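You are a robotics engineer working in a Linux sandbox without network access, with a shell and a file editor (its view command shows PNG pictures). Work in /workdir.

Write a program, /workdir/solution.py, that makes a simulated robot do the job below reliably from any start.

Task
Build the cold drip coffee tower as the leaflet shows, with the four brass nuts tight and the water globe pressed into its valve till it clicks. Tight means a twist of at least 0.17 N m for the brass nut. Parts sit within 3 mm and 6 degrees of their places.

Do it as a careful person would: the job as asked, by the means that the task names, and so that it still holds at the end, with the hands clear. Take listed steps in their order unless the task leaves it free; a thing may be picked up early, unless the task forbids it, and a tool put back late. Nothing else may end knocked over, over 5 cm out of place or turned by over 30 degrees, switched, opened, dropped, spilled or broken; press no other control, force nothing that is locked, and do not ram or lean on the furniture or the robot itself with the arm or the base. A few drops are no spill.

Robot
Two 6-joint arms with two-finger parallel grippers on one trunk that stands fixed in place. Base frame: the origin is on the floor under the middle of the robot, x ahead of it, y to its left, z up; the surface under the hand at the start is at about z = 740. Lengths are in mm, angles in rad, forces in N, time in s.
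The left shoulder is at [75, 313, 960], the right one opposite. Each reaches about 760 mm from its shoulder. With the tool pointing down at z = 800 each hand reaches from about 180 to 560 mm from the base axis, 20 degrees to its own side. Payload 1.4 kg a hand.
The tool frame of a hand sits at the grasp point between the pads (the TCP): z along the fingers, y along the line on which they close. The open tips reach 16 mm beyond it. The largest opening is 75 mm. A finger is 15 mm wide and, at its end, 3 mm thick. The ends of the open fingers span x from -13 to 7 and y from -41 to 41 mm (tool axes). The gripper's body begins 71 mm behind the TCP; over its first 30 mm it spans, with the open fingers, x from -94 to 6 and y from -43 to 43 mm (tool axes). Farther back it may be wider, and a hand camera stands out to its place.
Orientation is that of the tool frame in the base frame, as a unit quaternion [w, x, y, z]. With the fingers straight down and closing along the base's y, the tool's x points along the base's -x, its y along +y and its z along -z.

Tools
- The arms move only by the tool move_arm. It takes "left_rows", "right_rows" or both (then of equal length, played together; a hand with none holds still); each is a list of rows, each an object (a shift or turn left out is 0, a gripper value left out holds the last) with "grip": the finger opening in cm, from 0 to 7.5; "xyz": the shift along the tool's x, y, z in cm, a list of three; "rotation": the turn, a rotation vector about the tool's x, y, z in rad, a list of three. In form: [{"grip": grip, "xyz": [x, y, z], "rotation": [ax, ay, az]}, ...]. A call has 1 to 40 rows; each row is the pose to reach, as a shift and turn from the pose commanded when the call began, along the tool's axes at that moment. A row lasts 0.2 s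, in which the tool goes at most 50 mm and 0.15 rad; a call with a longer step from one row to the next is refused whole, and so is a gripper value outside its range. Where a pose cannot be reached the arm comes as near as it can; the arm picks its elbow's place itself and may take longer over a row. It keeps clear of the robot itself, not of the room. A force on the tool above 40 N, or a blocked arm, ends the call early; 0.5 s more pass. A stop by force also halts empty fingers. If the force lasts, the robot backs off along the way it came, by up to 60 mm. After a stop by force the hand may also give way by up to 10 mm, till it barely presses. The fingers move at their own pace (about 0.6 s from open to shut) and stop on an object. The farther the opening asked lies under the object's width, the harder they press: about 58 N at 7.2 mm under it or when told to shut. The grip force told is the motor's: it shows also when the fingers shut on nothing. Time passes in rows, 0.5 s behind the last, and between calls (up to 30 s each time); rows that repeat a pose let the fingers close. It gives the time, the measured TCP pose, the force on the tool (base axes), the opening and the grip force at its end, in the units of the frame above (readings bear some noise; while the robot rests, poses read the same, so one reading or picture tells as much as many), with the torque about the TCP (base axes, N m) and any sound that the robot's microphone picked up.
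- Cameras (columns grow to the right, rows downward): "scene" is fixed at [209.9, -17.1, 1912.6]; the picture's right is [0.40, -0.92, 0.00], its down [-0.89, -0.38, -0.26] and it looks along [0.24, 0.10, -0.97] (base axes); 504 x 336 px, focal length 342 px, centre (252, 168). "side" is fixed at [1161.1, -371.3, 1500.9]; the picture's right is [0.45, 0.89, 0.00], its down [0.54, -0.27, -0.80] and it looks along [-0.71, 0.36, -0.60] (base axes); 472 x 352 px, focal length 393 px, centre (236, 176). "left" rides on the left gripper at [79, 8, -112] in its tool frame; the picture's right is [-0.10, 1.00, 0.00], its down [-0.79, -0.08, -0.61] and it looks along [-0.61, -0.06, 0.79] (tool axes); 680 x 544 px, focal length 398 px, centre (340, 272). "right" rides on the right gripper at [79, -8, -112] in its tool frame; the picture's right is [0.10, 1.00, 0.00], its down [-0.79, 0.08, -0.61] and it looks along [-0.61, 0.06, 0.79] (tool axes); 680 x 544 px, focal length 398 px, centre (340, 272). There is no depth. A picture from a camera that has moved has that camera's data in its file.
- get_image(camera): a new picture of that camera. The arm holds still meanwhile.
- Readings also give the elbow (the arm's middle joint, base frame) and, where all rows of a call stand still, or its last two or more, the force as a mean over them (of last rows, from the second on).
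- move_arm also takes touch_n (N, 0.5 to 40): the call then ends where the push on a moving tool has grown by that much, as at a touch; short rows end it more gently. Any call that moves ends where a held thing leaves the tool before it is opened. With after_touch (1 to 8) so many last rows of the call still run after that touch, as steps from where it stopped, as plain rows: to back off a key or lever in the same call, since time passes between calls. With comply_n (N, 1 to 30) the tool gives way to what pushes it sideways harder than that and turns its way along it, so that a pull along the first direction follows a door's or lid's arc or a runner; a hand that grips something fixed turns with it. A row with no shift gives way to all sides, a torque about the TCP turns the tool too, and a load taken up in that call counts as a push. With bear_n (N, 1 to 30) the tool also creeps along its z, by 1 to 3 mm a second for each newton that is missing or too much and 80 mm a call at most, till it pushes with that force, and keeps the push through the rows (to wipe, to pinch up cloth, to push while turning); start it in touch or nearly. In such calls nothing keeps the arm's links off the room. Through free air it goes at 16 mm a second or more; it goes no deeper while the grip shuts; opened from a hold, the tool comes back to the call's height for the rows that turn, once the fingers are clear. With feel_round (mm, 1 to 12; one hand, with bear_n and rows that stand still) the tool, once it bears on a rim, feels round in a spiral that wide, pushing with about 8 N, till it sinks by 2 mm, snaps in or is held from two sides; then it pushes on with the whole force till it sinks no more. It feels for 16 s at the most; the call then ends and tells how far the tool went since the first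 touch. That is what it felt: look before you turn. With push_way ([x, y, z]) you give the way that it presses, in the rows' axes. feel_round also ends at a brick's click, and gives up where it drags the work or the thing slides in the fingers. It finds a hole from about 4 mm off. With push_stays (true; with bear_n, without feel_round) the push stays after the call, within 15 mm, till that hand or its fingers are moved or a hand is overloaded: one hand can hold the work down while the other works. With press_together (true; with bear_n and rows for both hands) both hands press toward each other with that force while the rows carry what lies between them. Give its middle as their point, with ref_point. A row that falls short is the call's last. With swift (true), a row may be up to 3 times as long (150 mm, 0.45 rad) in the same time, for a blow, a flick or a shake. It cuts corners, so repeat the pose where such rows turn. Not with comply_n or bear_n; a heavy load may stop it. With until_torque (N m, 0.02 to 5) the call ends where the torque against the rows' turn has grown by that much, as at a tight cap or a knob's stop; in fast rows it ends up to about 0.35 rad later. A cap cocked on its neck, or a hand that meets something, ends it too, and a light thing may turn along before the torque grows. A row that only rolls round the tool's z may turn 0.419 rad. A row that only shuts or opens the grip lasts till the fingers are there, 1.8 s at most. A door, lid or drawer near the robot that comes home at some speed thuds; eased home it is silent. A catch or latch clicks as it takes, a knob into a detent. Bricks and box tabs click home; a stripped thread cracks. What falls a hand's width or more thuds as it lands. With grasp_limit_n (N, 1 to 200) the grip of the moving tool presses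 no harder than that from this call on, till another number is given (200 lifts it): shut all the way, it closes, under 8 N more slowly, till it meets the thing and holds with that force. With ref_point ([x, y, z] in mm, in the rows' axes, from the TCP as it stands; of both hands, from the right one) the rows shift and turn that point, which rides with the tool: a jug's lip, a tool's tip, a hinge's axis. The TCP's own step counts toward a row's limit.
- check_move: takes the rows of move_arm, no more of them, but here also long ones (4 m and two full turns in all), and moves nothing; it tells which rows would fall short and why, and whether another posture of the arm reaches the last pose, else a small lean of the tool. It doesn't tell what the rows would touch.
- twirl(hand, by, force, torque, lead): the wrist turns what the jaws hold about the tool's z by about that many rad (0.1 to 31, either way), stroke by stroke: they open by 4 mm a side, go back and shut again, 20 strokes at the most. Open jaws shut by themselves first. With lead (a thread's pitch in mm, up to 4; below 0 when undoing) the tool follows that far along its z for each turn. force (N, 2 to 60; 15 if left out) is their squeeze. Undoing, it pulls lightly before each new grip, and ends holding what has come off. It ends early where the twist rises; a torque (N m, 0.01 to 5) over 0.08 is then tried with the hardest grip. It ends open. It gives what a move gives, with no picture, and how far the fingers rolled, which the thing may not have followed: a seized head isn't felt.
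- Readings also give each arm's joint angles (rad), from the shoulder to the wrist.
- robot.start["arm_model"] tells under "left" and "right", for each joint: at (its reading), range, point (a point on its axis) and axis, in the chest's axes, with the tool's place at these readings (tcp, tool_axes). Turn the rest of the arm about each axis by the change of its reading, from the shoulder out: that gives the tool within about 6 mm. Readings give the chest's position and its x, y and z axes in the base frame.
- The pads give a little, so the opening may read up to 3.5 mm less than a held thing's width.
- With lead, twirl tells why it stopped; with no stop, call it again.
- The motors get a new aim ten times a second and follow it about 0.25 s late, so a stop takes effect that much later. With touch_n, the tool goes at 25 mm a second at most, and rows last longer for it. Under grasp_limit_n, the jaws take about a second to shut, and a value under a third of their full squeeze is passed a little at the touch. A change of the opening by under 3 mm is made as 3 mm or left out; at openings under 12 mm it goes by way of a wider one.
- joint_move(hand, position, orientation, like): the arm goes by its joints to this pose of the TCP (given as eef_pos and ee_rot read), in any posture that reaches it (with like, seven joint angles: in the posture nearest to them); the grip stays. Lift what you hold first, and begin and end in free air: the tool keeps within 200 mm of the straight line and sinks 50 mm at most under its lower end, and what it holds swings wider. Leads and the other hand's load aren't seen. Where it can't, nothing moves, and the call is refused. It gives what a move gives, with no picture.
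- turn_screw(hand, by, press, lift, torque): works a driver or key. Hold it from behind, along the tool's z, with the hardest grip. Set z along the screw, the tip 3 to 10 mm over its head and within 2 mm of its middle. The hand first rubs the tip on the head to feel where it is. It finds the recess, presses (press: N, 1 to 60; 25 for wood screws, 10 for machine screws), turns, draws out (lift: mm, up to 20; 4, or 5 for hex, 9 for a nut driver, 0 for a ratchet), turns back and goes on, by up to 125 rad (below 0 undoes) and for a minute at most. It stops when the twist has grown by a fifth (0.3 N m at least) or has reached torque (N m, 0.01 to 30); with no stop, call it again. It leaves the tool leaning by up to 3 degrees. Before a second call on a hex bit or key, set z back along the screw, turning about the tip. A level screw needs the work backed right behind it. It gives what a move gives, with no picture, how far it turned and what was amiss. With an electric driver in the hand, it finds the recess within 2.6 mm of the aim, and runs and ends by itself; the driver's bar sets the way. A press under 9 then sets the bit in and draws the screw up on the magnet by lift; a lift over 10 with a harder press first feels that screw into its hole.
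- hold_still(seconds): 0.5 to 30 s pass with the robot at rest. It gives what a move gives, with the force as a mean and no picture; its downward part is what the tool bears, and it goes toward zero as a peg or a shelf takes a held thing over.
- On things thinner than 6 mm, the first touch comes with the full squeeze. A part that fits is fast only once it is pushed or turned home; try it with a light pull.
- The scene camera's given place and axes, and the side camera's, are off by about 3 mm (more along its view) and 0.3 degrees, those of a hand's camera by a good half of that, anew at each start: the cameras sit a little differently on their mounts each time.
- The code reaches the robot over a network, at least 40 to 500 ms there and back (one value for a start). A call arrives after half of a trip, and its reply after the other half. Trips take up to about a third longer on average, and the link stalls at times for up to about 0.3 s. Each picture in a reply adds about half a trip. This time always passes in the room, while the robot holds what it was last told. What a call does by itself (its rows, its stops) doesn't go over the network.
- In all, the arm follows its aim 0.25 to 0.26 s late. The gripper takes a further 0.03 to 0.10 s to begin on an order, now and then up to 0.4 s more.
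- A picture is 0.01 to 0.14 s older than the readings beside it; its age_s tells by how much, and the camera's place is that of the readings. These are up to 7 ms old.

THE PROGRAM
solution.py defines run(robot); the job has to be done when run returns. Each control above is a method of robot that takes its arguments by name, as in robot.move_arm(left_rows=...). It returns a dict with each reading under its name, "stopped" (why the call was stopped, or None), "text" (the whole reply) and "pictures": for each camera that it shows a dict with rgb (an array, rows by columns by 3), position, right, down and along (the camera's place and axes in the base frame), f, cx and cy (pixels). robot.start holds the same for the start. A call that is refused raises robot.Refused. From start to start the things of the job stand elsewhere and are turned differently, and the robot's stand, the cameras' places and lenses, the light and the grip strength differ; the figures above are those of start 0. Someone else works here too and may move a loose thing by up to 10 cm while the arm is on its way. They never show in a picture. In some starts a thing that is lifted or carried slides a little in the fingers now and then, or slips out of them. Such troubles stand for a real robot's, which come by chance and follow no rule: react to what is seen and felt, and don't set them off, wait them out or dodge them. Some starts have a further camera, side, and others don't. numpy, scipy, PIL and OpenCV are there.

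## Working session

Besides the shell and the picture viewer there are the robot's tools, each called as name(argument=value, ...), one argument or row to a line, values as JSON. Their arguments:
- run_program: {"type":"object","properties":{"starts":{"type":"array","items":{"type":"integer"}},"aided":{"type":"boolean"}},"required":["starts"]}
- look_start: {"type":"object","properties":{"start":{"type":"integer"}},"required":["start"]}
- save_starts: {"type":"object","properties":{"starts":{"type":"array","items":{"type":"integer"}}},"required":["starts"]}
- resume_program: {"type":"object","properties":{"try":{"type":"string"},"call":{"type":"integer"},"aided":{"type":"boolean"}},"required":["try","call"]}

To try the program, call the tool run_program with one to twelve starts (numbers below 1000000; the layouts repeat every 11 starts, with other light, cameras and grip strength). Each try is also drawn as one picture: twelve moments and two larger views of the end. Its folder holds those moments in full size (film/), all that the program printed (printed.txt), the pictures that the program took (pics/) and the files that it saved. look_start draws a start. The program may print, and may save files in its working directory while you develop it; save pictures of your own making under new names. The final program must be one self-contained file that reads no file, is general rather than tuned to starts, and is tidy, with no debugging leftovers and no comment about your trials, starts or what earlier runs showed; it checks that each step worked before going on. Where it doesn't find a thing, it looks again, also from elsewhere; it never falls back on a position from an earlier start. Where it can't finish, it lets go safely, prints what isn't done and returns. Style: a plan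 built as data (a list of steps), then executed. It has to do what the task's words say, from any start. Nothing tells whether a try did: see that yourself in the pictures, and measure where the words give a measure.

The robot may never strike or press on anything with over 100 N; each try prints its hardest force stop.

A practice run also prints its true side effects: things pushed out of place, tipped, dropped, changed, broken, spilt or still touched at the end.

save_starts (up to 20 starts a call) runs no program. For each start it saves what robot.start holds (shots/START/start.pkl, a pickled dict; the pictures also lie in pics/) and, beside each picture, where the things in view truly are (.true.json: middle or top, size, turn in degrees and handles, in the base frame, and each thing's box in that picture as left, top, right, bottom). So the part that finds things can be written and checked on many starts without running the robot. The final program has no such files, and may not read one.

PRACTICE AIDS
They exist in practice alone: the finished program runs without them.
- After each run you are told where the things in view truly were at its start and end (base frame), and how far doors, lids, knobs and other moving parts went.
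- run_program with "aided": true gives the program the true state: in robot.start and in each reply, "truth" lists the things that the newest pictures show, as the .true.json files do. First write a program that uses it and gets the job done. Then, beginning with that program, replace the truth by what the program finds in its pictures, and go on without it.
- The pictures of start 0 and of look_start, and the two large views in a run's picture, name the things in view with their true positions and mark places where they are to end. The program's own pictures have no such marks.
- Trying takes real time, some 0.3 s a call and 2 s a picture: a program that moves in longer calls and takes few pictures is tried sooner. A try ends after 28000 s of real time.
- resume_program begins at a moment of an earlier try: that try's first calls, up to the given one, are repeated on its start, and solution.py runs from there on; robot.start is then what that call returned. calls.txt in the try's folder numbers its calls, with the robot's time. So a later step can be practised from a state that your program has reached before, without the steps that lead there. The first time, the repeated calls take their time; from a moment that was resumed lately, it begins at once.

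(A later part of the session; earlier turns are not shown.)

resume_program(
  try="013_start0",
  call=95,
  aided=true,
)

```text
start 0: the program ran to its end; ended at 394 s after 102 calls; force stops 0; side effects: none; picture: runs/015_start0/film.png
truly, at the start (base frame, mm): stone tower base middle [507.0, 21.0, 754.0], turned -82.0 degrees; amber carafe middle [440.0, -147.0, 785.0], turned -102.0 degrees; dark pillar middle [390.0, 399.0, 825.0], turned -94.0 degrees; pale pillar middle [440.0, 396.0, 825.0], turned -94.0 degrees; dark pillar middle [386.0, 349.0, 825.0], turned -94.0 degrees; pale pillar middle [436.0, 346.0, 825.0], turned -94.0 degrees; dark pillar middle [383.0, 300.0, 825.0], turned -94.0 degrees; pale pillar middle [433.0, 296.0, 825.0], turned -94.0 degrees; dark pillar middle [379.0, 250.0, 825.0], turned -94.0 degrees; pale pillar middle [429.0, 246.0, 825.0], turned -94.0 degrees; tower shelf middle [635.0, 226.0, 746.0], turned -2.0 degrees; tower shelf middle [584.0, 385.0, 746.0], turned -7.0 degrees; glass grounds cup middle [659.0, -15.0, 796.0], turned -68.0 degrees; white filter disc middle [544.0, -144.0, 778.0], turned -71.0 degrees; brass drip valve middle [691.0, -90.0, 777.0], turned -68.0 degrees; globe lid middle [520.0, -346.0, 756.0], turned -79.0 degrees
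truly, at the end (base frame, mm): stone tower base middle [416.0, 11.0, 754.0], turned -57.0 degrees; amber carafe middle [416.0, 10.0, 808.0], turned -70.0 degrees; dark pillar middle [390.0, 399.0, 825.0], turned -94.0 degrees; pale pillar middle [440.0, 396.0, 825.0], turned -94.0 degrees; dark pillar middle [386.0, 349.0, 825.0], turned -94.0 degrees; pale pillar middle [436.0, 346.0, 825.0], turned -94.0 degrees; dark pillar middle [383.0, 300.0, 825.0], turned -94.0 degrees; pale pillar middle [433.0, 296.0, 825.0], turned -94.0 degrees; dark pillar middle [492.0, -24.0, 829.0], turned -147.0 degrees; pale pillar middle [429.0, 246.0, 825.0], turned -94.0 degrees; tower shelf middle [635.0, 226.0, 746.0], turned -2.0 degrees; tower shelf middle [584.0, 385.0, 746.0], turned -7.0 degrees; glass grounds cup middle [659.0, -15.0, 796.0], turned -68.0 degrees; white filter disc middle [544.0, -144.0, 778.0], turned -71.0 degrees; brass drip valve middle [691.0, -90.0, 777.0], turned -68.0 degrees; globe lid middle [520.0, -346.0, 756.0], turned -79.0 degrees
calls 197 clock 393.5 real 686
```

```bash
cd /workdir; ls; ls src dev runs; wc -l src/*.py; cat dev/o.sh; dev/o.sh 015_start0 | tail -100
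```

```text
dev
pics
runs
shots
solution.py
src
start0
v
dev:
__pycache__
an.py
build.py
cal.py
common.py
core.py
dry.py
err.pkl
err2.pkl
fake.py
geo.py
kin.py
kin0.py
m.py
o.sh
r.sh
rec.py
replay.py
s.py
t.py
t2.py
tunes.py
vis.py
x1.py
x2.py
x3.py
x4.py
x5.py

runs:
002_start5
003_start0
004_start0
005_start0
006_start0
006_start3
006_start4
006_start6
007_start0
007_start6
007_start7
008_start0
008_start1
008_start10
008_start2
008_start3
008_start4
008_start5
008_start6
008_start7
008_start8
008_start9
009_start0
009_start4
010_start0
010_start4
011_start0
011_start4
011_start7
012_start0
012_start4
012_start7
013_start0
013_start4
013_start5
014_start0
015_start0

src:
a_geom.py
b_shape.py
c_parts.py
d_view.py
e_world.py
f_arm.py
g_room.py
h_find.py
i_hand.py
j_base.py
z_plan.py
  156 src/a_geom.py
  122 src/b_shape.py
  164 src/c_parts.py
  190 src/d_view.py
  160 src/e_world.py
  234 src/f_arm.py
   81 src/g_room.py
   86 src/h_find.py
  168 src/i_hand.py
  141 src/j_base.py
   18 src/z_plan.py
 1520 total
#!/bin/bash
# o.sh run [from-pattern] [lines]: the notes of a run
grep -v '^      ' /workdir/runs/$1/out.txt | sed 's/  */ /g;s/\[ /[/g;s/ \]/]/g' | sed -n "/${2:-.}/,\$p" | head -${3:-60} | cut -c1-200
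[98 t201] [493.6 12.47 740.]
[98 t201] drag right 0.46 37.0 [-81.3 -50.55 34.3] [419.16 5.36] -45.91
[108 t225] pinch 11.0 [0.87 -0.57 1.02]
[109 t227] lag [-1.1 -0.63 -0.22] [0.39 -0.42 0.48] 5.0 11.0 [7.1 7. 1.7] [-0.05 0. -0.17]
[110 t227] slip -0.79 [-0.09 0.34 1.33] [484.54 9.06] -74.95
[111 t230] lag [-1.1 1.51 -0.69] [0.27 -0.38 -0.09] 5.25 11.0 [7. 6.5 1.8] [-0.11 -0.12 -0.1]
[112 t230] slip 0.04 [-0.1 0.42 1.41] [475.12 6.27] -67.54
[113 t232] lag [-3.34 0.86 -0.75] [0.55 -0.93 0.09] 5.32 11.0 [8.8 5.4 0.8] [0.05 -0.05 -0.05]
[114 t232] slip -0.15 [-0.52 0.32 1.56] [465.97 4.82] -60.86
[115 t234] lag [-3.91 1.53 -0.88] [0.68 -0.6 -0.26] 5.85 11.0 [8.8 3.2 1.4] [0.03 -0.1 -0.09]
[116 t234] slip -0.01 [-0.59 0.2 1.64] [456.82 3.65] -55.31
[117 t236] lag [-5.52 2.4 -1.22] [0.96 -0.86 -0.48] 6.47 11.0 [9.9 3.5 -0.1] [0.09 -0.13 0.08]
[118 t236] slip -0.01 [-0.82 0.1 1.81] [446.2 2.39] -50.08
[119 t238] lag [-6.25 2.44 -1.52] [0.91 -0.62 -0.6] 7.4 11.0 [10.3 1.3 0.5] [0. -0.06 0.04]
[120 t238] slip -0.18 [-0.72 0.18 1.83] [436.27 1.81] -46.89
[121 t240] lag [-3.63 1.14 -2.45] [0.98 -0.75 -0.08] 8.58 11.0 [12.3 0.4 0.8] [-0.02 -0.05 0.11]
[122 t240] slip 0.04 [-0.54 0.13 1.84] [423.06 2.8] -45.96
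[125 t244] base at [428.4 -0.76 740.] -46.47
[125 t244] drag left 0.23 44.0 [63.73 -56.3 33.48] [411.97 0.] -60.14
[136 t275] pinch 11.0 [-0.1 1.02 1.11]
[137 t277] lag [-2.44 1.57 -1.44] [-0.62 -0.83 -0.62] 5.0 11.0 [7.3 -2.8 0.7] [0.05 -0.09 0.32]
[138 t277] slip 0.94 [-0.53 0.02 1.98] [417.18 -0.28] -52.97
[139 t279] lag [-3.95 0.35 -1.77] [-0.97 -0.88 -0.54] 5.48 11.0 [8.7 -5.9 0.] [0.07 -0.13 0.23]
[140 t279] slip -0.1 [-0.53 -0.1 1.88] [412.57 0.44] -57.25
[143 t283] base at [412.59 3.13 739.99] -57.39
[143 t283] fit carafe right 0.3 23.0
[149 t299] pick miss [-0.44 -0.05 -0.26] [-0.16 -0.2 0.17]
[150 t301] closed 45.2 [0.62 -0.44 -1.09] [-0.02 0.08 0.15]
[151 t303] lifted 45.2 [0.3 -0.4 -4.6]
[161 t324] aligned [-0.63 0.36 -2.38] [-0.14 0.03 0.07]
[162 t326] gap [1.24 -0.21 3.44] [-0.1 -0.23 -0.03] [0. 1.1 0.9]
[163 t329] gap [-0.83 0.44 0.56] [-0.1 0.15 0.2] [-2.9 -2.8 -3.9]
[164 t330] gap [-0.61 0.12 0.72] [-0.2 0.1 0.17] [1.2 0.8 -2.3]
[168 t332] placed carafe [-0.52 -0.28 0.04] [0.12 -0.08 -0.15]
[168 t332] fit dark pillar left 0.52 37.0
[173 t341] pick miss [0.09 -0.19 -0.56] [-0.04 0.22 -0.15]
[174 t342] closed 19.1 [-0.12 0.11 -0.8] [-0.21 0.14 -0.12]
[175 t344] lifted 19.1 [1.3 -0.4 -2.8]
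[186 t373] aligned [2.42 -0.17 -0.59] [-0.1 -0.37 0.03]
[190 t383] gap [-0.93 1.31 10.95] [0.34 0.17 0.01] [2.6 -0.7 7.3]
[191 t386] gap [0.5 -0.26 3.05] [-0.23 -0.14 -0.07] [0.2 0.9 -0.5]
[191 t386] gap [0.5 -0.26 3.05] [-0.23 -0.14 -0.07] [0.2 0.9 -0.5]
[192 t389] gap [1.12 -0.63 -0.61] [-0.18 -0.28 -0.02] [-2.3 0.8 3.9]
[193 t390] gap [0.79 0.36 0.3] [-0.03 -0.28 0.08] [-2.5 2.2 -0.9]
[197 t394] placed dark pillar [-0.16 0.4 0.37] [-0.06 -0.06 0.36]
```

```bash
cd /workdir; cat src/a_geom.py src/b_shape.py src/c_parts.py
```

```text
"""Builds the cold drip coffee tower.

Every part is known by its shape and is tracked by its edges in the pictures. One Kalman filter
holds the places of the parts together with the errors of the arms and cameras, so each look
also calibrates the hand that took it. PLAN, at the end of the file, lists the leaflet's steps.
Lengths are in mm and angles in rad; a pose is a 4 x 4 matrix.
"""
import itertools
from dataclasses import dataclass

import cv2
import numpy as np
from scipy.spatial import ConvexHull
from scipy.spatial.distance import cdist
from scipy.spatial.transform import Rotation

TABLE = 740.0
UP = np.array([0.0, 0.0, 1.0])


class Trouble(Exception):
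    """A step did not come out as it should."""


# ---------------------------------------------------------------------------------- geometry

def rx(a):
    c, s = np.cos(a), np.sin(a)
    return np.array([[1, 0, 0], [0, c, -s], [0, s, c]])


def ry(a):
    c, s = np.cos(a), np.sin(a)
    return np.array([[c, 0, s], [0, 1, 0], [-s, 0, c]])


def rz(a):
    c, s = np.cos(a), np.sin(a)
    return np.array([[c, -s, 0], [s, c, 0], [0, 0, 1]])


def pose(R, p):
    T = np.zeros((4, 4))
    T[:3, :3], T[:3, 3], T[3, 3] = R, p, 1
    return T


def at(x, y, z, yaw=0.0):
    return pose(rz(yaw), (x, y, z))


def inv(T):
    return pose(T[:3, :3].T, -T[:3, :3].T @ T[:3, 3])


def exp(x):
    """The pose of a shift and a rotation vector."""
    return pose(cv2.Rodrigues(np.array(x[3:], float))[0], x[:3])


def log(T):
    return np.r_[T[:3, 3], Rotation.from_matrix(T[:3, :3]).as_rotvec()]


def adjoint(T):
    """Carries a small shift and turn from the frame T into the frame that T is given in."""
    R, p = T[:3, :3], T[:3, 3]
    return np.block([[R, np.cross(p, R.T).T], [np.zeros((3, 3)), R]])


def apply(T, points):
    return np.asarray(points) @ T[:3, :3].T + T[:3, 3]


def shifted(T, by):
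    return pose(T[:3, :3], T[:3, 3] + by)


def unit(v):
    return v / np.maximum(np.linalg.norm(v, axis=-1, keepdims=True), 1e-9)


def wrap(a, period=2 * np.pi):
    return (a + period / 2) % period - period / 2


def yaw_of(T):
    return np.arctan2(T[1, 0] - T[0, 1], T[0, 0] + T[1, 1])


def lean_of(T):
    return np.arccos(np.clip(T[2, 2], -1, 1))


def hand_pose(point, heading, tilt):
    """A hand with level jaws whose fingers lean from straight down towards the heading."""
    return pose(rz(heading) @ ry(np.pi - tilt), point)


# -------------------------------------------------------------------------------- kinematics

SIDE = {"left": -1.0, "right": 1.0}
JOINT_LOW = np.array([-2.583, -1.536, 0.035, -1.536, 0.035, -2.059])
JOINT_HIGH = np.array([3.019, 2.059, 3.054, 1.536, 3.107, 2.059])
UPPER_ARM, FOREARM, WRIST, HAND = 264.0, np.array([-60.0, 0, 245]), 74.0, np.array([44.0, 0, 166.3])


def shoulder(side):
    return np.array([60.0, -300 * SIDE[side], 960.0])


def frames(side, q):
    """The frames of the six links, each at its joint, and of the tool."""
    s, out = SIDE[side], []
    R, p = np.eye(3), shoulder(side)
    for step, turn in (((0, 0, 0), rz(s * q[0])), ((20, 0, 0), ry(q[1])), ((0, 0, UPPER_ARM), ry(q[2])),
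                       (FOREARM, ry(q[3])), ((0, 0, WRIST), rx(s * (q[4] - np.pi / 2))),
                       ((0, 0, 0), rz(s * q[5])), (HAND, np.eye(3))):
        p, R = p + R @ step, R @ turn
        out.append(pose(R, p))
    return out


def forward(side, q):
    return frames(side, q)[-1]


def axes(side, F):
    """The directions of the joints' axes, given the links' frames."""
    s = SIDE[side]
    return np.array([s * F[0][:3, 2], F[1][:3, 1], F[2][:3, 1], F[3][:3, 1], s * F[4][:3, 0], s * F[5][:3, 2]])


def screws(side, q):
    """How the tool moves with each joint, as columns of shift (at the origin) and turn."""
    F = frames(side, q)
    return np.c_[np.cross([T[:3, 3] for T in F[:6]], axes(side, F)), axes(side, F)].T


def inverse(side, T):
    """The joints for a tool pose, and the room (rad) that they leave to their limits and to full stretch."""
    s, fore = SIDE[side], np.linalg.norm(FOREARM)
    wrist = T[:3, 3] - T[:3, :3] @ HAND - shoulder(side)
    swing = np.arctan2(wrist[1], wrist[0])
    M = rz(-swing) @ T[:3, :3]
    pitch = wrap(np.arctan2(M[0, 2], M[2, 2]) - 2.1) + 2.1
    out, up = np.hypot(wrist[0], wrist[1]) - 20 - WRIST * np.sin(pitch), wrist[2] - WRIST * np.cos(pitch)
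    cosine = (out ** 2 + up ** 2 - UPPER_ARM ** 2 - fore ** 2) / (2 * UPPER_ARM * fore)
    bend = np.arccos(np.clip(cosine, -1, 1))
    q2 = np.arctan2(out, up) - np.arctan2(fore * np.sin(bend), UPPER_ARM + fore * np.cos(bend))
    q3 = bend + np.arctan2(-FOREARM[0], FOREARM[2])
    q = np.array([s * swing, q2, q3, pitch - q2 - q3, np.pi / 2 - s * np.arcsin(np.clip(M[1, 2], -1, 1)),
                  s * np.arctan2(M[1, 0], M[1, 1])])
    return q, min(np.min(q - JOINT_LOW), np.min(JOINT_HIGH - q), 1.2 * (0.99 - cosine))


# ------------------------------------------------------------------------------------ shapes

def circle(r, z, n=36):
    a = np.arange(n) * 2 * np.pi / n
    return np.c_[r * np.cos(a), r * np.sin(a), np.full(n, float(z))]


def rectangle(a, b, z, r=0.0):
    """The corners of an a by b rectangle at height z, rounded with radius r."""
    return np.array([[sx * (a / 2 - r) + r * np.cos(t + k * np.pi / 2), sy * (b / 2 - r) + r * np.sin(t + k * np.pi / 2), z]
                     for k, (sx, sy) in enumerate(((1, 1), (-1, 1), (-1, -1), (1, -1)))
                     for t in (np.linspace(0, np.pi / 2, 5) if r else [0])])


def fence(a, b, z=0.0):
    """Points all along the sides of an a by b rectangle."""
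    corners = rectangle(a, b, z)
    return np.vstack([np.linspace(p, q, 5)[1:] for p, q in zip(corners, np.roll(corners, 1, 0))])


def square(a, z):
    return rectangle(a, a, z)


def lathe(*profile, n=36):
    """The corners of a turned part whose profile is given as radius, height, radius, height ..."""
    return np.vstack([circle(r, z, n) for r, z in zip(profile[::2], profile[1::2])])


def box(x, y, z):
    return np.array(list(itertools.product(x, y, z)), float)


class Solid:
    """A convex lump: its faces as planes, a ball around it, and points spread over its skin."""

    def __init__(self, corners, opaque=True):
        self.hull, self.opaque = ConvexHull(corners), opaque
        planes = self.hull.equations
        self.planes = planes[np.unique(np.round(planes, 3), axis=0, return_index=True)[1]]
        self.middle = (corners.min(0) + corners.max(0)) / 2
        self.radius = np.linalg.norm(corners - self.middle, axis=1).max()

    def skin(self, spacing):
        points = [self.hull.points[self.hull.vertices]]
        for corners in self.hull.points[self.hull.simplices]:
            n = int(np.linalg.norm(corners - np.roll(corners, 1, 0), axis=1).max() / spacing * 2) + 1
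            points.append(np.array([(i, j, n - i - j) for i in range(n + 1) for j in range(n + 1 - i)]) @ corners / n)
        points = np.vstack(points)
        return points[np.unique(np.round(points / spacing), axis=0, return_index=True)[1]]

    def distance(self, points):
        """A lower bound of each point's distance; negative inside."""
        return (points @ self.planes[:, :3].T + self.planes[:, 3]).max(-1)

    def hides(self, eye, points):
        towards = (points - eye) @ self.planes[:, :3].T
        t = -(self.planes[:, :3] @ eye + self.planes[:, 3] + 0.5) / np.where(np.abs(towards) < 1e-9, 1e-9, towards)
        return np.where(towards < 0, t, 0).max(1) < np.where(towards >= 0, t, 1).min(1)


class Shape:
    """Convex solids, and samples along the edges that a camera can find.

    A sample is a point, its edge's direction, the normals of the two faces that meet there, and
    whether the edge is a crease, which shows also where it is not part of the outline.
    """

    def __init__(self, step=3.0, spacing=9.0):
        self.step, self.spacing, self.edges, self.solids, self._skin = step, spacing, np.zeros((0, 13)), [], None
        self.paints, self.period = [], 0.0

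    def edge(self, a, b, first=UP, second=UP, crease=True):
        n = max(1, round(np.linalg.norm(b - a) / self.step))
        samples = [np.r_[a + (b - a) * (i + 0.5) / n, unit(b - a), first, second, crease] for i in range(n)]
        self.edges = np.vstack([self.edges] + samples)
        return self

    def rim(self, loop, facing=UP):
        """A closed edge that is seen from one side; from all sides if it faces nowhere."""
        for a, b in zip(loop, np.roll(loop, -1, 0)):
            self.edge(a, b, facing, facing)
        return self

    def lump(self, *loops, opaque=True):
        """A solid whose edges are not looked for."""
        self.solids.append(Solid(np.vstack(loops), opaque))
        return self

    def outline(self, *loops, creases=True, where=lambda a, b: True):
        hull = ConvexHull(np.vstack(loops))
        normals = hull.equations[:, :3]
        for i, corners in enumerate(hull.simplices):
            for k, j in enumerate(hull.neighbors[i]):
                a, b = hull.points[np.delete(corners, k)]
                if j > i and normals[i] @ normals[j] < 0.99999 and where(a, b):
                    self.edge(a, b, normals[i], normals[j], creases and normals[i] @ normals[j] < 0.8)
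        return self

    def solid(self, *loops, opaque=True, **options):
        return self.lump(*loops, opaque=opaque).outline(*loops, **options)

    def paint(self, colour, *points):
        """Level points at which a colour shows from above."""
        self.paints.append((colour, np.vstack(points)))
        return self

    def repeats(self, period):
        """The turn after which the shape looks the same; it is 0 for a round one."""
        self.period = period
        return self

    def skin(self):
        if self._skin is None:
            self._skin = np.vstack([solid.skin(self.spacing) for solid in self.solids])
        return self._skin


def upright_edges(a, b):
    return abs(a[2] - b[2]) > 0.1


# ------------------------------------------------------------------------------------- parts
# A part's origin is the middle of the face on which it rests.

CORNERS = [np.array([x, y, 0.0]) for x in (70, -70) for y in (45, -45)]
SLOTS = (75, 25, -25, -75)

# Mean and spread of the logarithms of brightness, red over green and blue over green, against the table's.
COLOURS = {"table": ((-0.08, 0.0, 0.0), (0.22, 0.04, 0.04)), "stone": ((-0.4, 0.08, 0.18), (0.25, 0.05, 0.05)),
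           "brown": ((-0.5, 0.39, -0.1), (0.35, 0.06, 0.07)), "wood": ((-0.05, 0.25, -0.17), (0.22, 0.05, 0.08)),
           "brass": ((-0.3, 0.33, -0.8), (0.5, 0.13, 0.27)), "amber": ((-0.45, 0.22, -0.27), (0.22, 0.07, 0.13)),
           "white": ((0.45, 0.11, 0.11), (0.15, 0.05, 0.05)), "glass": ((0.07, 0.02, 0.11), (0.15, 0.04, 0.035))}


def base_shape():
    shape = Shape().solid(rectangle(174, 124, 0, 5.75), rectangle(174, 124, 24, 5.75))
    shape.outline(lathe(45.15, 24, 45.15, 30.25)).rim(circle(40.05, 24))
    for corner in CORNERS:
        shape.rim(square(11.1, 23.5) + corner)
    return shape.paint("stone", fence(160, 110, 24), circle(25, 24, 6)).paint("table", fence(200, 150)).repeats(np.pi)


def shelf_shape():
    shape = Shape().solid(rectangle(170, 120, 0, 6), rectangle(170, 120, 12, 6)).rim(circle(22.1, 12))
    for corner in CORNERS:
        shape.rim(square(14.75, 12) + corner)
    shape.paint("brown", fence(160, 110, 12), circle(32, 12, 8)).paint("table", circle(10, 0, 6))
    return shape.paint("table", fence(186, 136)).repeats(np.pi)


def dark_pillar_shape():
    shape = Shape().solid(square(20, 0), square(20, 120))
    shape.solid(square(11, 120), square(11, 143), square(6.5, 146))
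    return shape.solid(square(11, 0), square(11, -11), square(6.5, -14)).repeats(np.pi / 2)


def pale_pillar_shape():
    shape = Shape().solid(square(20, 0), square(20, 110))
    return shape.solid(square(11, 110), square(11, 118)).solid(lathe(3, 118, 3, 132, n=12)).repeats(np.pi / 2)


def pillar_rack_shape():
    shape = Shape().solid(rectangle(190, 90, 0, 6), rectangle(190, 90, 19, 6))
    shape.paint("wood", fence(180, 80, 19)).paint("table", fence(224, 124)).paint("wood", box(SLOTS, (25,), (115,)))
    return shape.paint("brown", box(SLOTS, (-25,), (100,))).paint("brown", box(SLOTS, (-25,), (140,))).repeats(2 * np.pi)


def glass_rack_shape():
    shape = Shape().solid(rectangle(244, 72, 0, 6), rectangle(244, 72, 40, 6))
    shape.paint("wood", box((-114, -45, -25, 25), (-29, 29), (40,))).paint("brass", circle(19, 46, 8))
    return shape.paint("glass", circle(35, 78, 12) + (82, 0, 0)).paint("table", fence(280, 110)).repeats(2 * np.pi)


def vessel(body, neck, top, creases, opaque):
    """A turned glass body with a straight neck of that radius up to its top."""
    shape = Shape().solid(lathe(*body), creases=creases, opaque=opaque)
    return shape.solid(lathe(neck, body[-1], neck, top), creases=False, opaque=False, where=upright_edges).rim(circle(neck, top), 0 * UP)


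def carafe_shape():
    shape = vessel((37.8, 0, 39, 1.2, 39, 44.2, 23, 67), 23, 90.3, creases=False, opaque=True)
    return shape.paint("amber", circle(31, 40, 12), circle(12, 40, 4)).paint("table", circle(54, 35, 12))


def globe_shape():
    shape = vessel((13.2, 0, 39, 19.5, 39, 51, 26, 68.5), 26, 84.5, creases=True, opaque=False)
    return shape.lump(lathe(12, 0, 12, -18), opaque=False)


def cup_shape():
    shape = Shape().solid(lathe(27.25, 0, 27.25, 62.3), creases=False, opaque=False, where=upright_edges)
    shape.rim(circle(27.25, 62.3), 0 * UP).solid(lathe(27.5, 44.3, 27.5, 56.3))
    return shape.lump(lathe(19, 0, 19, -10, 4, -30), opaque=False)


def filter_shape():
    shape = Shape().solid(lathe(24, 0, 24, 4)).solid(lathe(2.5, 4, 2.5, 62, n=12)).solid(lathe(7.1, 62, 7.1, 74, 5.1, 76, n=16))
    return shape.paint("white", circle(16, 4, 12)).paint("table", circle(32, 0, 12))


def valve_shape():
    shape = Shape().solid(lathe(25, 0, 25, 4)).solid(lathe(17, 4, 17, 22)).lump(lathe(19, 0, 19, -10, 4, -28))
    return shape.solid(apply(pose(ry(np.pi / 2), (0, 0, 13.7)), lathe(4.7, 24.3, 4.7, 29.2, n=16))).repeats(2 * np.pi)


def lid_shape():
    shape = Shape().solid(lathe(28.2, 8, 28.2, 12.5)).solid(lathe(8, 12.5, 8, 30.2, 6, 32.2, n=20)).solid(lathe(20.5, 0, 20.5, 8))
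    return shape.paint("brown", circle(21, 12, 12)).paint("brass", circle(3, 26, 4)).paint("table", circle(38, 6, 12))


def nut_shape():
    shape = Shape(step=2.0).solid(lathe(11.9, 0, 11.9, 10.4)).lump(lathe(9, 10.4, 7, 13.5, 2, 15.5))
    return shape.paint("brass", circle(7, 9, 8)).paint("table", circle(22, 4, 12))


@dataclass
class Kind:
    """What is known of a kind of part.

    A grip is a point of the part, the point of the tool that goes there, and the hand's heading in
    the part's frame; width is the part's width there and play the room left beside each finger.
    Entry is how far above its seat the part first meets what takes it, and push the force that
    seats it. Least is the share of its edges that a picture must show.
    """
    shape: Shape
    weight: float = 0.0
    width: float = 0.0
    grips: tuple = ()
    tilts: tuple = (16, 23, 30, 37, 44, 51)
    play: float = 9.0
    entry: float = 0.0
    push: float = 2.0
    landmark: bool = False
    least: float = 0.45


TIPS, PADS = np.array([2.0, 0, 12]), np.array([-2.0, 0, 3])
STEEP = (23, 30, 37, 44, 51, 58, 65, 72, 80, 88)

KINDS = {
    "base": Kind(base_shape(), landmark=True),
    "pillar rack": Kind(pillar_rack_shape(), landmark=True),
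    "glass rack": Kind(glass_rack_shape(), landmark=True),
    "carafe": Kind(carafe_shape(), 1.2, 46, [((0, 0, 77), TIPS, 0)], entry=6.3, least=0.4),
    "dark pillar": Kind(dark_pillar_shape(), 0.35, 20, [((0, 0, z), PADS, 0) for z in (95, 108)], STEEP, 6.5, 14, 4, True),
    "pale pillar": Kind(pale_pillar_shape(), 0.3, 20, [((0, 0, z), PADS, 0) for z in (84, 97)], STEEP, 6.5, 14, 4, True),
    "shelf": Kind(shelf_shape(), 1.6, 40, [((0, y, 8), TIPS, 0) for y in (-40, 40)], entry=26, push=3, landmark=True),
    "cup": Kind(cup_shape(), 0.7, 55, [((0, 0, 50), PADS, 0)], STEEP, entry=30),
    "filter": Kind(filter_shape(), 0.3, 14, [((0, 0, 68), TIPS, 0)], entry=58, push=1),
    "nut": Kind(nut_shape(), 0.4, 24, [((0, 0, 7.7), TIPS, 0)], play=7, entry=10),
    "valve": Kind(valve_shape(), 1.5, 46, [((6, 0, 13), TIPS, a) for a in (np.pi / 2, -np.pi / 2)], STEEP, 4.5, 28),
    "globe": Kind(globe_shape(), 1.5, 52, [((0, 0, 76), TIPS, 0)], STEEP[3:], entry=18, least=0.38),
    "lid": Kind(lid_shape(), 0.4, 16, [((0, 0, 22), TIPS, 0)], (40, 44, 48, 52, 56), entry=8),
}


def finger_shape(s):
    """A finger of the shut hand in the tool frame; s is the sign of its side."""
    def cut(z, back, thick):
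        return box((back, 4), (0, s * thick), (z,))
    shape = Shape().lump(cut(16.5, -4, 2.5), cut(-8, -19, 9))
    return shape.lump(cut(-8, -19, 9), cut(-44, -51, 23), cut(-58, -68, 27)).lump(cut(-56, -72, 27), cut(-68, -92, 27))


def palm_shape(side):
    shape = Shape(spacing=14.0).lump(box((-94, 6), (-43, 43), (-62, -84))).lump(box((-92, -70), (-15, 15), (-84, -112)))
    shape.lump(apply(mount(side), box((-13, 13), (-13, 13), (-25, -1))), opaque=False)
    return shape.lump(lathe(29, -84, 29, -190, n=12) + (-44, 0, 0)).lump(box((70, -20), (-10, 10), (-116, -126)), opaque=False)


def wrist_shape():
    return Shape(spacing=24.0).lump(box((-105, 35), (-36, 36), (40, 106))).lump(box((-36, 36), (-45, 45), (-36, 40)))


def link_shape(start, end):
    return Shape(spacing=30.0).lump(box((-38, 38), (-42, 42), (-36, 36)) + start, box((-34, 34), (-40, 40), (0,)) + end)


def mount(side):
    """Where a hand's camera sits in the tool frame."""
    s = SIDE[side]
    R = np.array([[0.098 * s, 0.995, 0], [-0.787, 0.077 * s, -0.612], [-0.609, 0.06 * s, 0.791]]).T
    return pose(Rotation.from_matrix(R).as_matrix(), (79, -7.6 * s, -112))
```

```bash
cd /workdir; cat src/d_view.py src/e_world.py
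```

```text
# ---------------------------------------------------------------------------------- pictures

class View:
    """One picture. Poses called X give a shape in the frame of the camera that took it."""

    def __init__(self, picture):
        self.rgb, self.f = picture["rgb"], picture["f"]
        self.centre = np.array([picture["cx"], picture["cy"]]) - 0.5
        self.size = np.array(self.rgb.shape[1::-1])
        self.image = cv2.GaussianBlur(16 * np.sqrt(self.rgb.astype(np.float32) + 8), (0, 0), 0.7)
        gx, gy = cv2.Sobel(self.image, -1, 1, 0) / 8, cv2.Sobel(self.image, -1, 0, 1) / 8
        xx, yy, xy = (gx * gx).sum(2), (gy * gy).sum(2), (gx * gy).sum(2)
        self.grain = np.dstack([xx - yy, 2 * xy]) / (xx + yy + 9)[..., None]
        self._blurred, self._tone = {}, None

    def project(self, points):
        return points[..., :2] / np.maximum(points[..., 2:], 1) * self.f + self.centre

    def inside(self, pixels, border=3):
        return ((pixels > border) & (pixels < self.size - 1 - border)).all(-1)

    def visible(self, shape, X, screens=()):
        """The shape's edge samples that are in sight. Screens are solids with their poses."""
        eye = inv(X)[:3, 3]
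        edges = shape.edges
        first, second = (np.sum((edges[:, :3] - eye) * edges[:, k:k + 3], 1) < 1e-9 for k in (6, 9))
        edges = edges[(first ^ second) | ((edges[:, 12] > 0) & (first | second))]
        points = apply(X, edges[:, :3])
        keep = (points[:, 2] > 20) & self.inside(self.project(points))
        edges, points = edges[keep], points[keep]
        for solid, Y in [(solid, X) for solid in shape.solids if solid.opaque] + list(screens):
            rays, middle = unit(points), apply(Y, solid.middle)
            near = middle @ middle - (rays @ middle) ** 2 < solid.radius ** 2
            if near.any():
                back = inv(Y)
                near[near] = solid.hides(back[:3, 3], apply(back, points[near]))
                edges, points = edges[~near], points[~near]
        return edges

    def trace(self, edges, X):
        """The pixels of edge samples and the directions across them."""
        points = apply(X, edges[:, :3])
        pixels = self.project(points)
        along = self.project(points + 0.1 * edges[:, 3:6] @ X[:3, :3].T) - pixels
        return pixels, unit(along[:, ::-1] * (1, -1))

    def slopes(self, points, directions, X):
        """How far the shape's points move along these picture directions with a shift and turn of X."""
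        P = apply(X, points)
        G = (np.c_[directions, -np.sum(directions * P[:, :2], 1) / P[:, 2]] * self.f / P[:, 2:]) @ X[:3, :3]
        return np.c_[G, np.cross(points, G)]

    def scan(self, pixels, across, reach, blur):
        """How well the edges suit the picture at every shift within reach."""
        if (reach, blur) not in self._blurred:
            grain = cv2.GaussianBlur(self.grain, (0, 0), blur) * blur ** 0.5
            self._blurred[reach, blur] = [np.pad(grain[..., k], reach) for k in (0, 1)]
        straight, slant = self._blurred[reach, blur]
        total = np.zeros((2 * reach + 1, 2 * reach + 1), np.float32)
        for (u, v), (a, b) in zip(np.round(pixels).astype(int), across.astype(np.float32)):
            window = np.s_[v:v + 2 * reach + 1, u:u + 2 * reach + 1]
            total += straight[window] * (a * a - b * b) + slant[window] * (2 * a * b)
        return total / len(pixels)

    def colours(self, pixels, image=None):
        pixels = np.atleast_2d(pixels).astype(np.float32)
        grid = pixels if pixels.ndim == 3 else pixels[None]
        out = cv2.remap(self.image if image is None else image, grid[..., 0], grid[..., 1], cv2.INTER_LINEAR,
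                        borderMode=cv2.BORDER_REPLICATE)
        return out if pixels.ndim == 3 else out[0]

    def match(self, pixels, across, reach):
        """For each sample, the way to the likeliest edge across it, and that edge's strength (0 to 1)."""
        steps = np.arange(-reach - 1, reach + 1.1, 0.5)
        line = pixels[:, None] + across[:, None] * steps[:, None]
        along = (across[:, ::-1] * (1, -1))[:, None]
        profile = sum(self.colours(line + k * along) for k in (-1.2, 0, 1.2)) / 3
        slope = np.linalg.norm(profile[:, 2:] - profile[:, :-2], axis=2)
        before, here, after, steps = slope[:, :-2], slope[:, 1:-1], slope[:, 2:], steps[2:-2]
        merit = np.where((here >= before) & (here > after), here / (here + 6), 0) * np.exp(-0.8 * (steps / reach) ** 2)
        best = np.arange(len(pixels)), merit.argmax(1)
        before, here, after = before[best], here[best], after[best]
        way = steps[best[1]] + 0.25 * (before - after) / np.minimum(before - 2 * here + after, -1e-6)
        found = merit[best] > 0
        return np.where(found, way, 0), np.where(found, here ** 2 / (here ** 2 + 9), 0)

    def refine(self, shape, X, expected, spread, screens, reaches):
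        """Fits X to the edges, held back by the covariance of the expected pose."""
        prior = np.linalg.inv(spread)
        for reach in reaches:
            edges = self.visible(shape, X, screens)
            if len(edges) < MIN_SAMPLES:
                return None
            pixels, across = self.trace(edges, X)
            way, strength = self.match(pixels, across, reach)
            found = pixels + across * way[:, None]
            for _ in range(4):
                miss = np.sum((found - self.project(apply(X, edges[:, :3]))) * across, 1)
                J = self.slopes(edges[:, :3], across, X)
                weight = strength / (1 + (miss / (0.35 * reach)) ** 2) ** 2
                info, pull = J.T @ (J * weight[:, None]), J.T @ (weight * miss)
                step = np.linalg.solve(info + prior, pull - prior @ log(inv(expected) @ X))
                X = X @ exp(step)
        offset = log(inv(expected) @ X)
        return Fit(X, float(np.mean(strength * np.exp(-miss ** 2))), edges[:, :3], info,
                   pull + info @ (offset - step), float(offset @ prior @ offset))

    def search(self, shape, expected, spread, screens):
        """The best fit of a shape around its expected pose, as far out as the covariance allows."""
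        edges = self.visible(shape, expected, screens)
        seen = edges if len(edges) >= MIN_SAMPLES else shape.edges
        middle, root = seen[:, :3].mean(0), np.linalg.cholesky(spread)
        if apply(expected, middle)[2] < 20:
            return None
        G = self.slopes(np.array([middle, middle]), np.eye(2), expected)
        across = self.trace(seen, expected)[1]
        warp = np.sqrt(np.mean(np.sum(((self.slopes(seen[:, :3], across, expected) - across @ G) @ root) ** 2, 1)))
        shift = G @ spread @ G.T + 0.25 * np.eye(2)
        drift = np.sqrt(np.linalg.eigvalsh(shift)[1])
        reach, blur = int(np.clip(3.5 * drift + 2, 5, 30)), 1.0 if warp < 1.5 else 2.0
        grid = np.stack(np.meshgrid(*[np.arange(-reach, reach + 1)] * 2), -1)
        gain = spread @ G.T @ np.linalg.inv(shift)
        rng, starts = np.random.default_rng(0), []
        for k in range(int(np.clip(2 * warp ** 2 + (drift / 5) ** 2, 1, 160))):
            x = root @ rng.normal(size=6) * min(k, 1)
            X = expected @ exp(x)
            sample = self.visible(shape, X, screens)
            if len(sample) < max(MIN_SAMPLES, 0.4 * len(edges)):
                continue
            shifts = grid + G @ x
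            merit = self.scan(*self.trace(sample[::len(sample) // 200 + 1], X), reach, blur)
            merit = merit - 0.004 * np.sum(shifts @ np.linalg.inv(shift) * shifts, -1)
            way = grid[np.unravel_index(merit.argmax(), merit.shape)]
            slope = self.slopes(np.array([middle, middle]), np.eye(2), X)
            starts.append((merit.max(), X @ exp(gain @ np.linalg.solve(slope @ gain, way))))
        starts = [X for _, X in sorted(starts, key=lambda start: -start[0])[:4]]
        fits = [self.refine(shape, X, expected, spread, screens, (6, 4, 3, 2, 2) if warp > 1 else (3, 2, 2))
                for X in starts]
        return max(filter(None, fits), key=lambda fit: fit.score - 0.004 * fit.surprise, default=None)

    def colour_map(self, colour, camera, xs, ys, z):
        """How much the picture looks like a colour at a level grid of points in the room."""
        back = inv(camera)
        if self._tone is None:
            tone = np.log(self.rgb.astype(np.float32) + 4)
            tone = np.dstack([tone.mean(2), tone[..., 0] - tone[..., 1], tone[..., 2] - tone[..., 1]])
            table = apply(back, box(np.arange(330, 800, 10), np.arange(-550, 550, 10), (TABLE,)))
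            table = self.colours(self.project(table[(table[:, 2] > 20) & self.inside(self.project(table))]), tone)
            self._tone = tone - np.median(table[table[:, 1] <= np.percentile(table[:, 1], 40)], 0)
        mean, sigma = COLOURS[colour]
        likeness = 1 / (1 + (np.sum(((self._tone - mean) / sigma) ** 2, 2) / 7) ** 2)
        grid = apply(back, np.stack(np.meshgrid(xs, ys, z, indexing="ij"), -1)[:, :, 0])
        pixels = self.project(grid)
        return self.colours(pixels, likeness.astype(np.float32)) * (self.inside(pixels) & (grid[..., 2] > 20))

    def table_edge(self, camera):
        """The x of the table's near edge."""
        xs = np.arange(150, 550, 2.0)
        green = self.colour_map("table", camera, xs, np.arange(-200, 200, 5.0), TABLE).mean(1)
        return xs[np.argmin(np.cumsum(green - 0.35))]

    def sweep(self, shape, camera, middle, reach, cell=2.5):
        """Poses on the table, within reach of the middle, at which a shape's colours show: the best first."""
        rim = int(max(np.linalg.norm(points[:, :2], axis=1).max() for _, points in shape.paints) / cell) + 2
        xs, ys = (m + cell * np.arange(-int(r / cell) - rim, int(r / cell) + rim + 1) for m, r in zip(middle, reach))
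        layers = [self.colour_map(colour, camera, xs, ys, TABLE + points[0, 2]) for colour, points in shape.paints]
        n, m = len(xs) - 2 * rim, len(ys) - 2 * rim
        best, turns = np.zeros((n, m)), np.zeros((n, m))
        for yaw in np.arange(0, shape.period + 1e-3, np.pi / 36):
            merit = 1.0
            for layer, (_, points) in zip(layers, shape.paints):
                cells = np.round((points @ rz(yaw).T)[:, :2] / cell).astype(int) + rim
                merit = merit * sum(layer[i:i + n, j:j + m] for i, j in cells) / len(cells)
            turns[merit > best] = yaw
            best = np.maximum(best, merit)
        peaks = np.argwhere((best == cv2.dilate(best, np.ones((11, 11)))) & (best > 0.3 ** len(layers)))
        return sorted(((best[i, j] ** (1 / len(layers)), at(xs[i + rim], ys[j + rim], TABLE, turns[i, j])) for i, j in peaks),
                      key=lambda found: -found[0])


MIN_SAMPLES = 14


class Fit:
    """A shape found in a picture: its pose, the share of its edges that matched, and what that tells."""

    def __init__(self, X, score, points, info, pull, surprise):
        self.X, self.score, self.points, self.info, self.pull, self.surprise = X, score, points, info, pull, surprise


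# -------------------------------------------------------------------- what is where: the filter

class Belief:
    """An error-state Kalman filter over everything whose pose is uncertain."""

    def __init__(self):
        self.P, self.members = np.zeros((0, 0)), []

    def enrol(self, member, sigma):
        n = len(self.P)
        self.P = np.pad(self.P, (0, len(sigma)))
        self.members.append(member)
        span = slice(n, n + len(sigma))
        self.reset(span, np.diag(np.square(sigma)))
        return span

    def reset(self, span, covariance):
        self.P[span, :] = self.P[:, span] = 0
        self.P[span, span] = covariance

    def loosen(self, span, sigma):
        self.P[span, span] += np.diag(np.square(sigma))

    def update(self, H, info, pull, floor):
        """Takes in a measurement of H x given in information form; floor is its least covariance."""
        spread = H @ self.P @ H.T + floor
        gain = self.P @ H.T @ np.linalg.inv(np.eye(len(H)) + info @ spread)
        change = gain @ pull
        self.P = self.P - gain @ info @ H @ self.P
        self.P = (self.P + self.P.T) / 2
        for member in self.members:
            member.correct(change[member.span])


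class Body:
    """A rigid thing, posed in the frame of what carries it (None: the room)."""

    def __init__(self, belief, name, shape, carrier, T, sigma):
        self.belief, self.name, self.shape, self.carrier, self.T = belief, name, shape, carrier, T
        self.span = belief.enrol(self, sigma)

    def pose(self):
        return self.carrier.pose() @ self.T if self.carrier else self.T

    def jacobian(self):
        H = self.carrier.jacobian() if self.carrier else np.zeros((6, len(self.belief.P)))
        H[:, self.span] += adjoint(self.pose())
        return H

    def correct(self, change):
        self.T = self.T @ exp(change)

    def put(self, carrier, T, sigma, frame=np.eye(4)):
        """Hands the body to a carrier. Sigma is meant in a frame that is given in the body's own."""
        self.carrier, self.T = carrier, T
        self.belief.reset(self.span, adjoint(frame) @ np.diag(np.square(sigma)) @ adjoint(frame).T)

    def turn_about(self, W):
        """Takes another pose in the room that looks the same."""
        change, P = inv(self.pose()) @ W, self.belief.P
        self.T, A = self.T @ change, adjoint(inv(change))
        P[self.span, :] = A @ P[self.span, :]
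        P[:, self.span] = P[:, self.span] @ A.T

    def loosen(self, shift, turn):
        """Allows for the body having slid and turned on its support."""
        self.belief.loosen(self.span, (shift, shift, 0, 0, 0, turn))

    def rides_on(self, other):
        return self is other or (isinstance(self.carrier, Body) and self.carrier.rides_on(other)) or self.carrier is other


class ArmModel:
    """Where an arm truly is for its readings: joint offsets, play, sag, and the seat of its shoulder."""

    OFFSET = np.array([0.015, 0.015, 0.02, 0.06, 0.04, 0.025])
    PLAY = np.array([0.0015, 0.0015, 0.002, 0.003, 0.003, 0.004])
    SAG = np.array([0.0, 0.006, 0.008, 0.012, 0.012, 0.0])
    SEAT = np.array([14.0, 10.0, 8.0, 0.006, 0.006, 0.001])

    def __init__(self, belief, side):
        self.belief, self.side, self.errors = belief, side, np.zeros(24)
        self.span = belief.enrol(self, np.r_[self.OFFSET, self.PLAY, self.SAG, self.SEAT])
        self.q = None

    def correct(self, change):
        self.errors += change

    def moved_to(self, q):
        """New readings; what was learnt about the play fades with the way that the joints have gone."""
        if self.q is not None:
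            keep = np.exp(-np.abs(q - self.q) / 0.25 - np.linalg.norm(q - self.q) / 0.8)
            play, P = slice(self.span.start + 6, self.span.start + 12), self.belief.P
            self.errors[6:12] *= keep
            P[play, :] *= keep[:, None]
            P[:, play] *= keep
            self.belief.loosen(play, self.PLAY * np.sqrt(1 - keep ** 2))
        self.q = q

    def levers(self, q):
        """The lever of the hand's weight about each joint, in units of 300 mm."""
        F = frames(self.side, q)
        hand, (x, y, _) = apply(F[6], -0.5 * HAND), axes(self.side, F).T
        dx, dy, _ = np.array([hand - T[:3, 3] for T in F[:6]]).T
        return (y * dx - x * dy) / 300

    def joint_errors(self, q):
        return self.errors[:6] + self.errors[6:12] + self.errors[12:18] * self.levers(q)

    def seat(self):
        T = pose(np.eye(3), shoulder(self.side))
        return T @ exp(self.errors[18:]) @ inv(T)

    def frames(self, q=None):
        q = self.q if q is None else q
        seat = self.seat()
        return [seat @ T for T in frames(self.side, q + self.joint_errors(q))]

    def pose(self, q=None):
        return self.frames(q)[-1]

    def jacobian(self):
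        S = adjoint(self.seat()) @ screws(self.side, self.q + self.joint_errors(self.q))
        H = np.zeros((6, len(self.belief.P)))
        H[:, self.span] = np.c_[S, S, S * self.levers(self.q), adjoint(self.seat() @ pose(np.eye(3), shoulder(self.side)))]
        return H

    def solve(self, T):
        """The readings at which the tool is truly at T, and the room that is left there."""
        q, room = inverse(self.side, inv(self.seat()) @ T)
        reading = q - self.joint_errors(q)
        return reading, min(room, inverse(self.side, forward(self.side, reading))[1])


def report(*what):
    pass


def note(*what):
    pass


def observe(view, camera, body, screens):
    """Looks for a body in a view and, if it is found, lets the filter learn from it."""
    belief, W = body.belief, body.pose()
    expected = inv(camera.pose()) @ W
    H = adjoint(inv(W)) @ (body.jacobian() - camera.jacobian())
    floor = np.diag(np.square([0.12, 0.12, 0.12, 0.001, 0.001, 0.001]))
    fit = view.search(body.shape, expected, H @ belief.P @ H.T + floor, screens)
    report(view, camera, body, fit, screens)
    if fit is None or fit.score < body.kind.least or fit.surprise > 40:
        return None
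    middle = fit.points.mean(0)
    ray, size = middle - inv(fit.X)[:3, 3], np.sqrt(np.linalg.eigvalsh(np.cov(fit.points.T))[1])
    depth = np.r_[ray * np.linalg.norm(ray) / view.f * 0.15 / size, 0, 0, 0]
    share = min(1.0, 60 / len(fit.points))
    belief.update(H, fit.info * share, fit.pull * share, floor + np.outer(depth, depth))
    return fit
```

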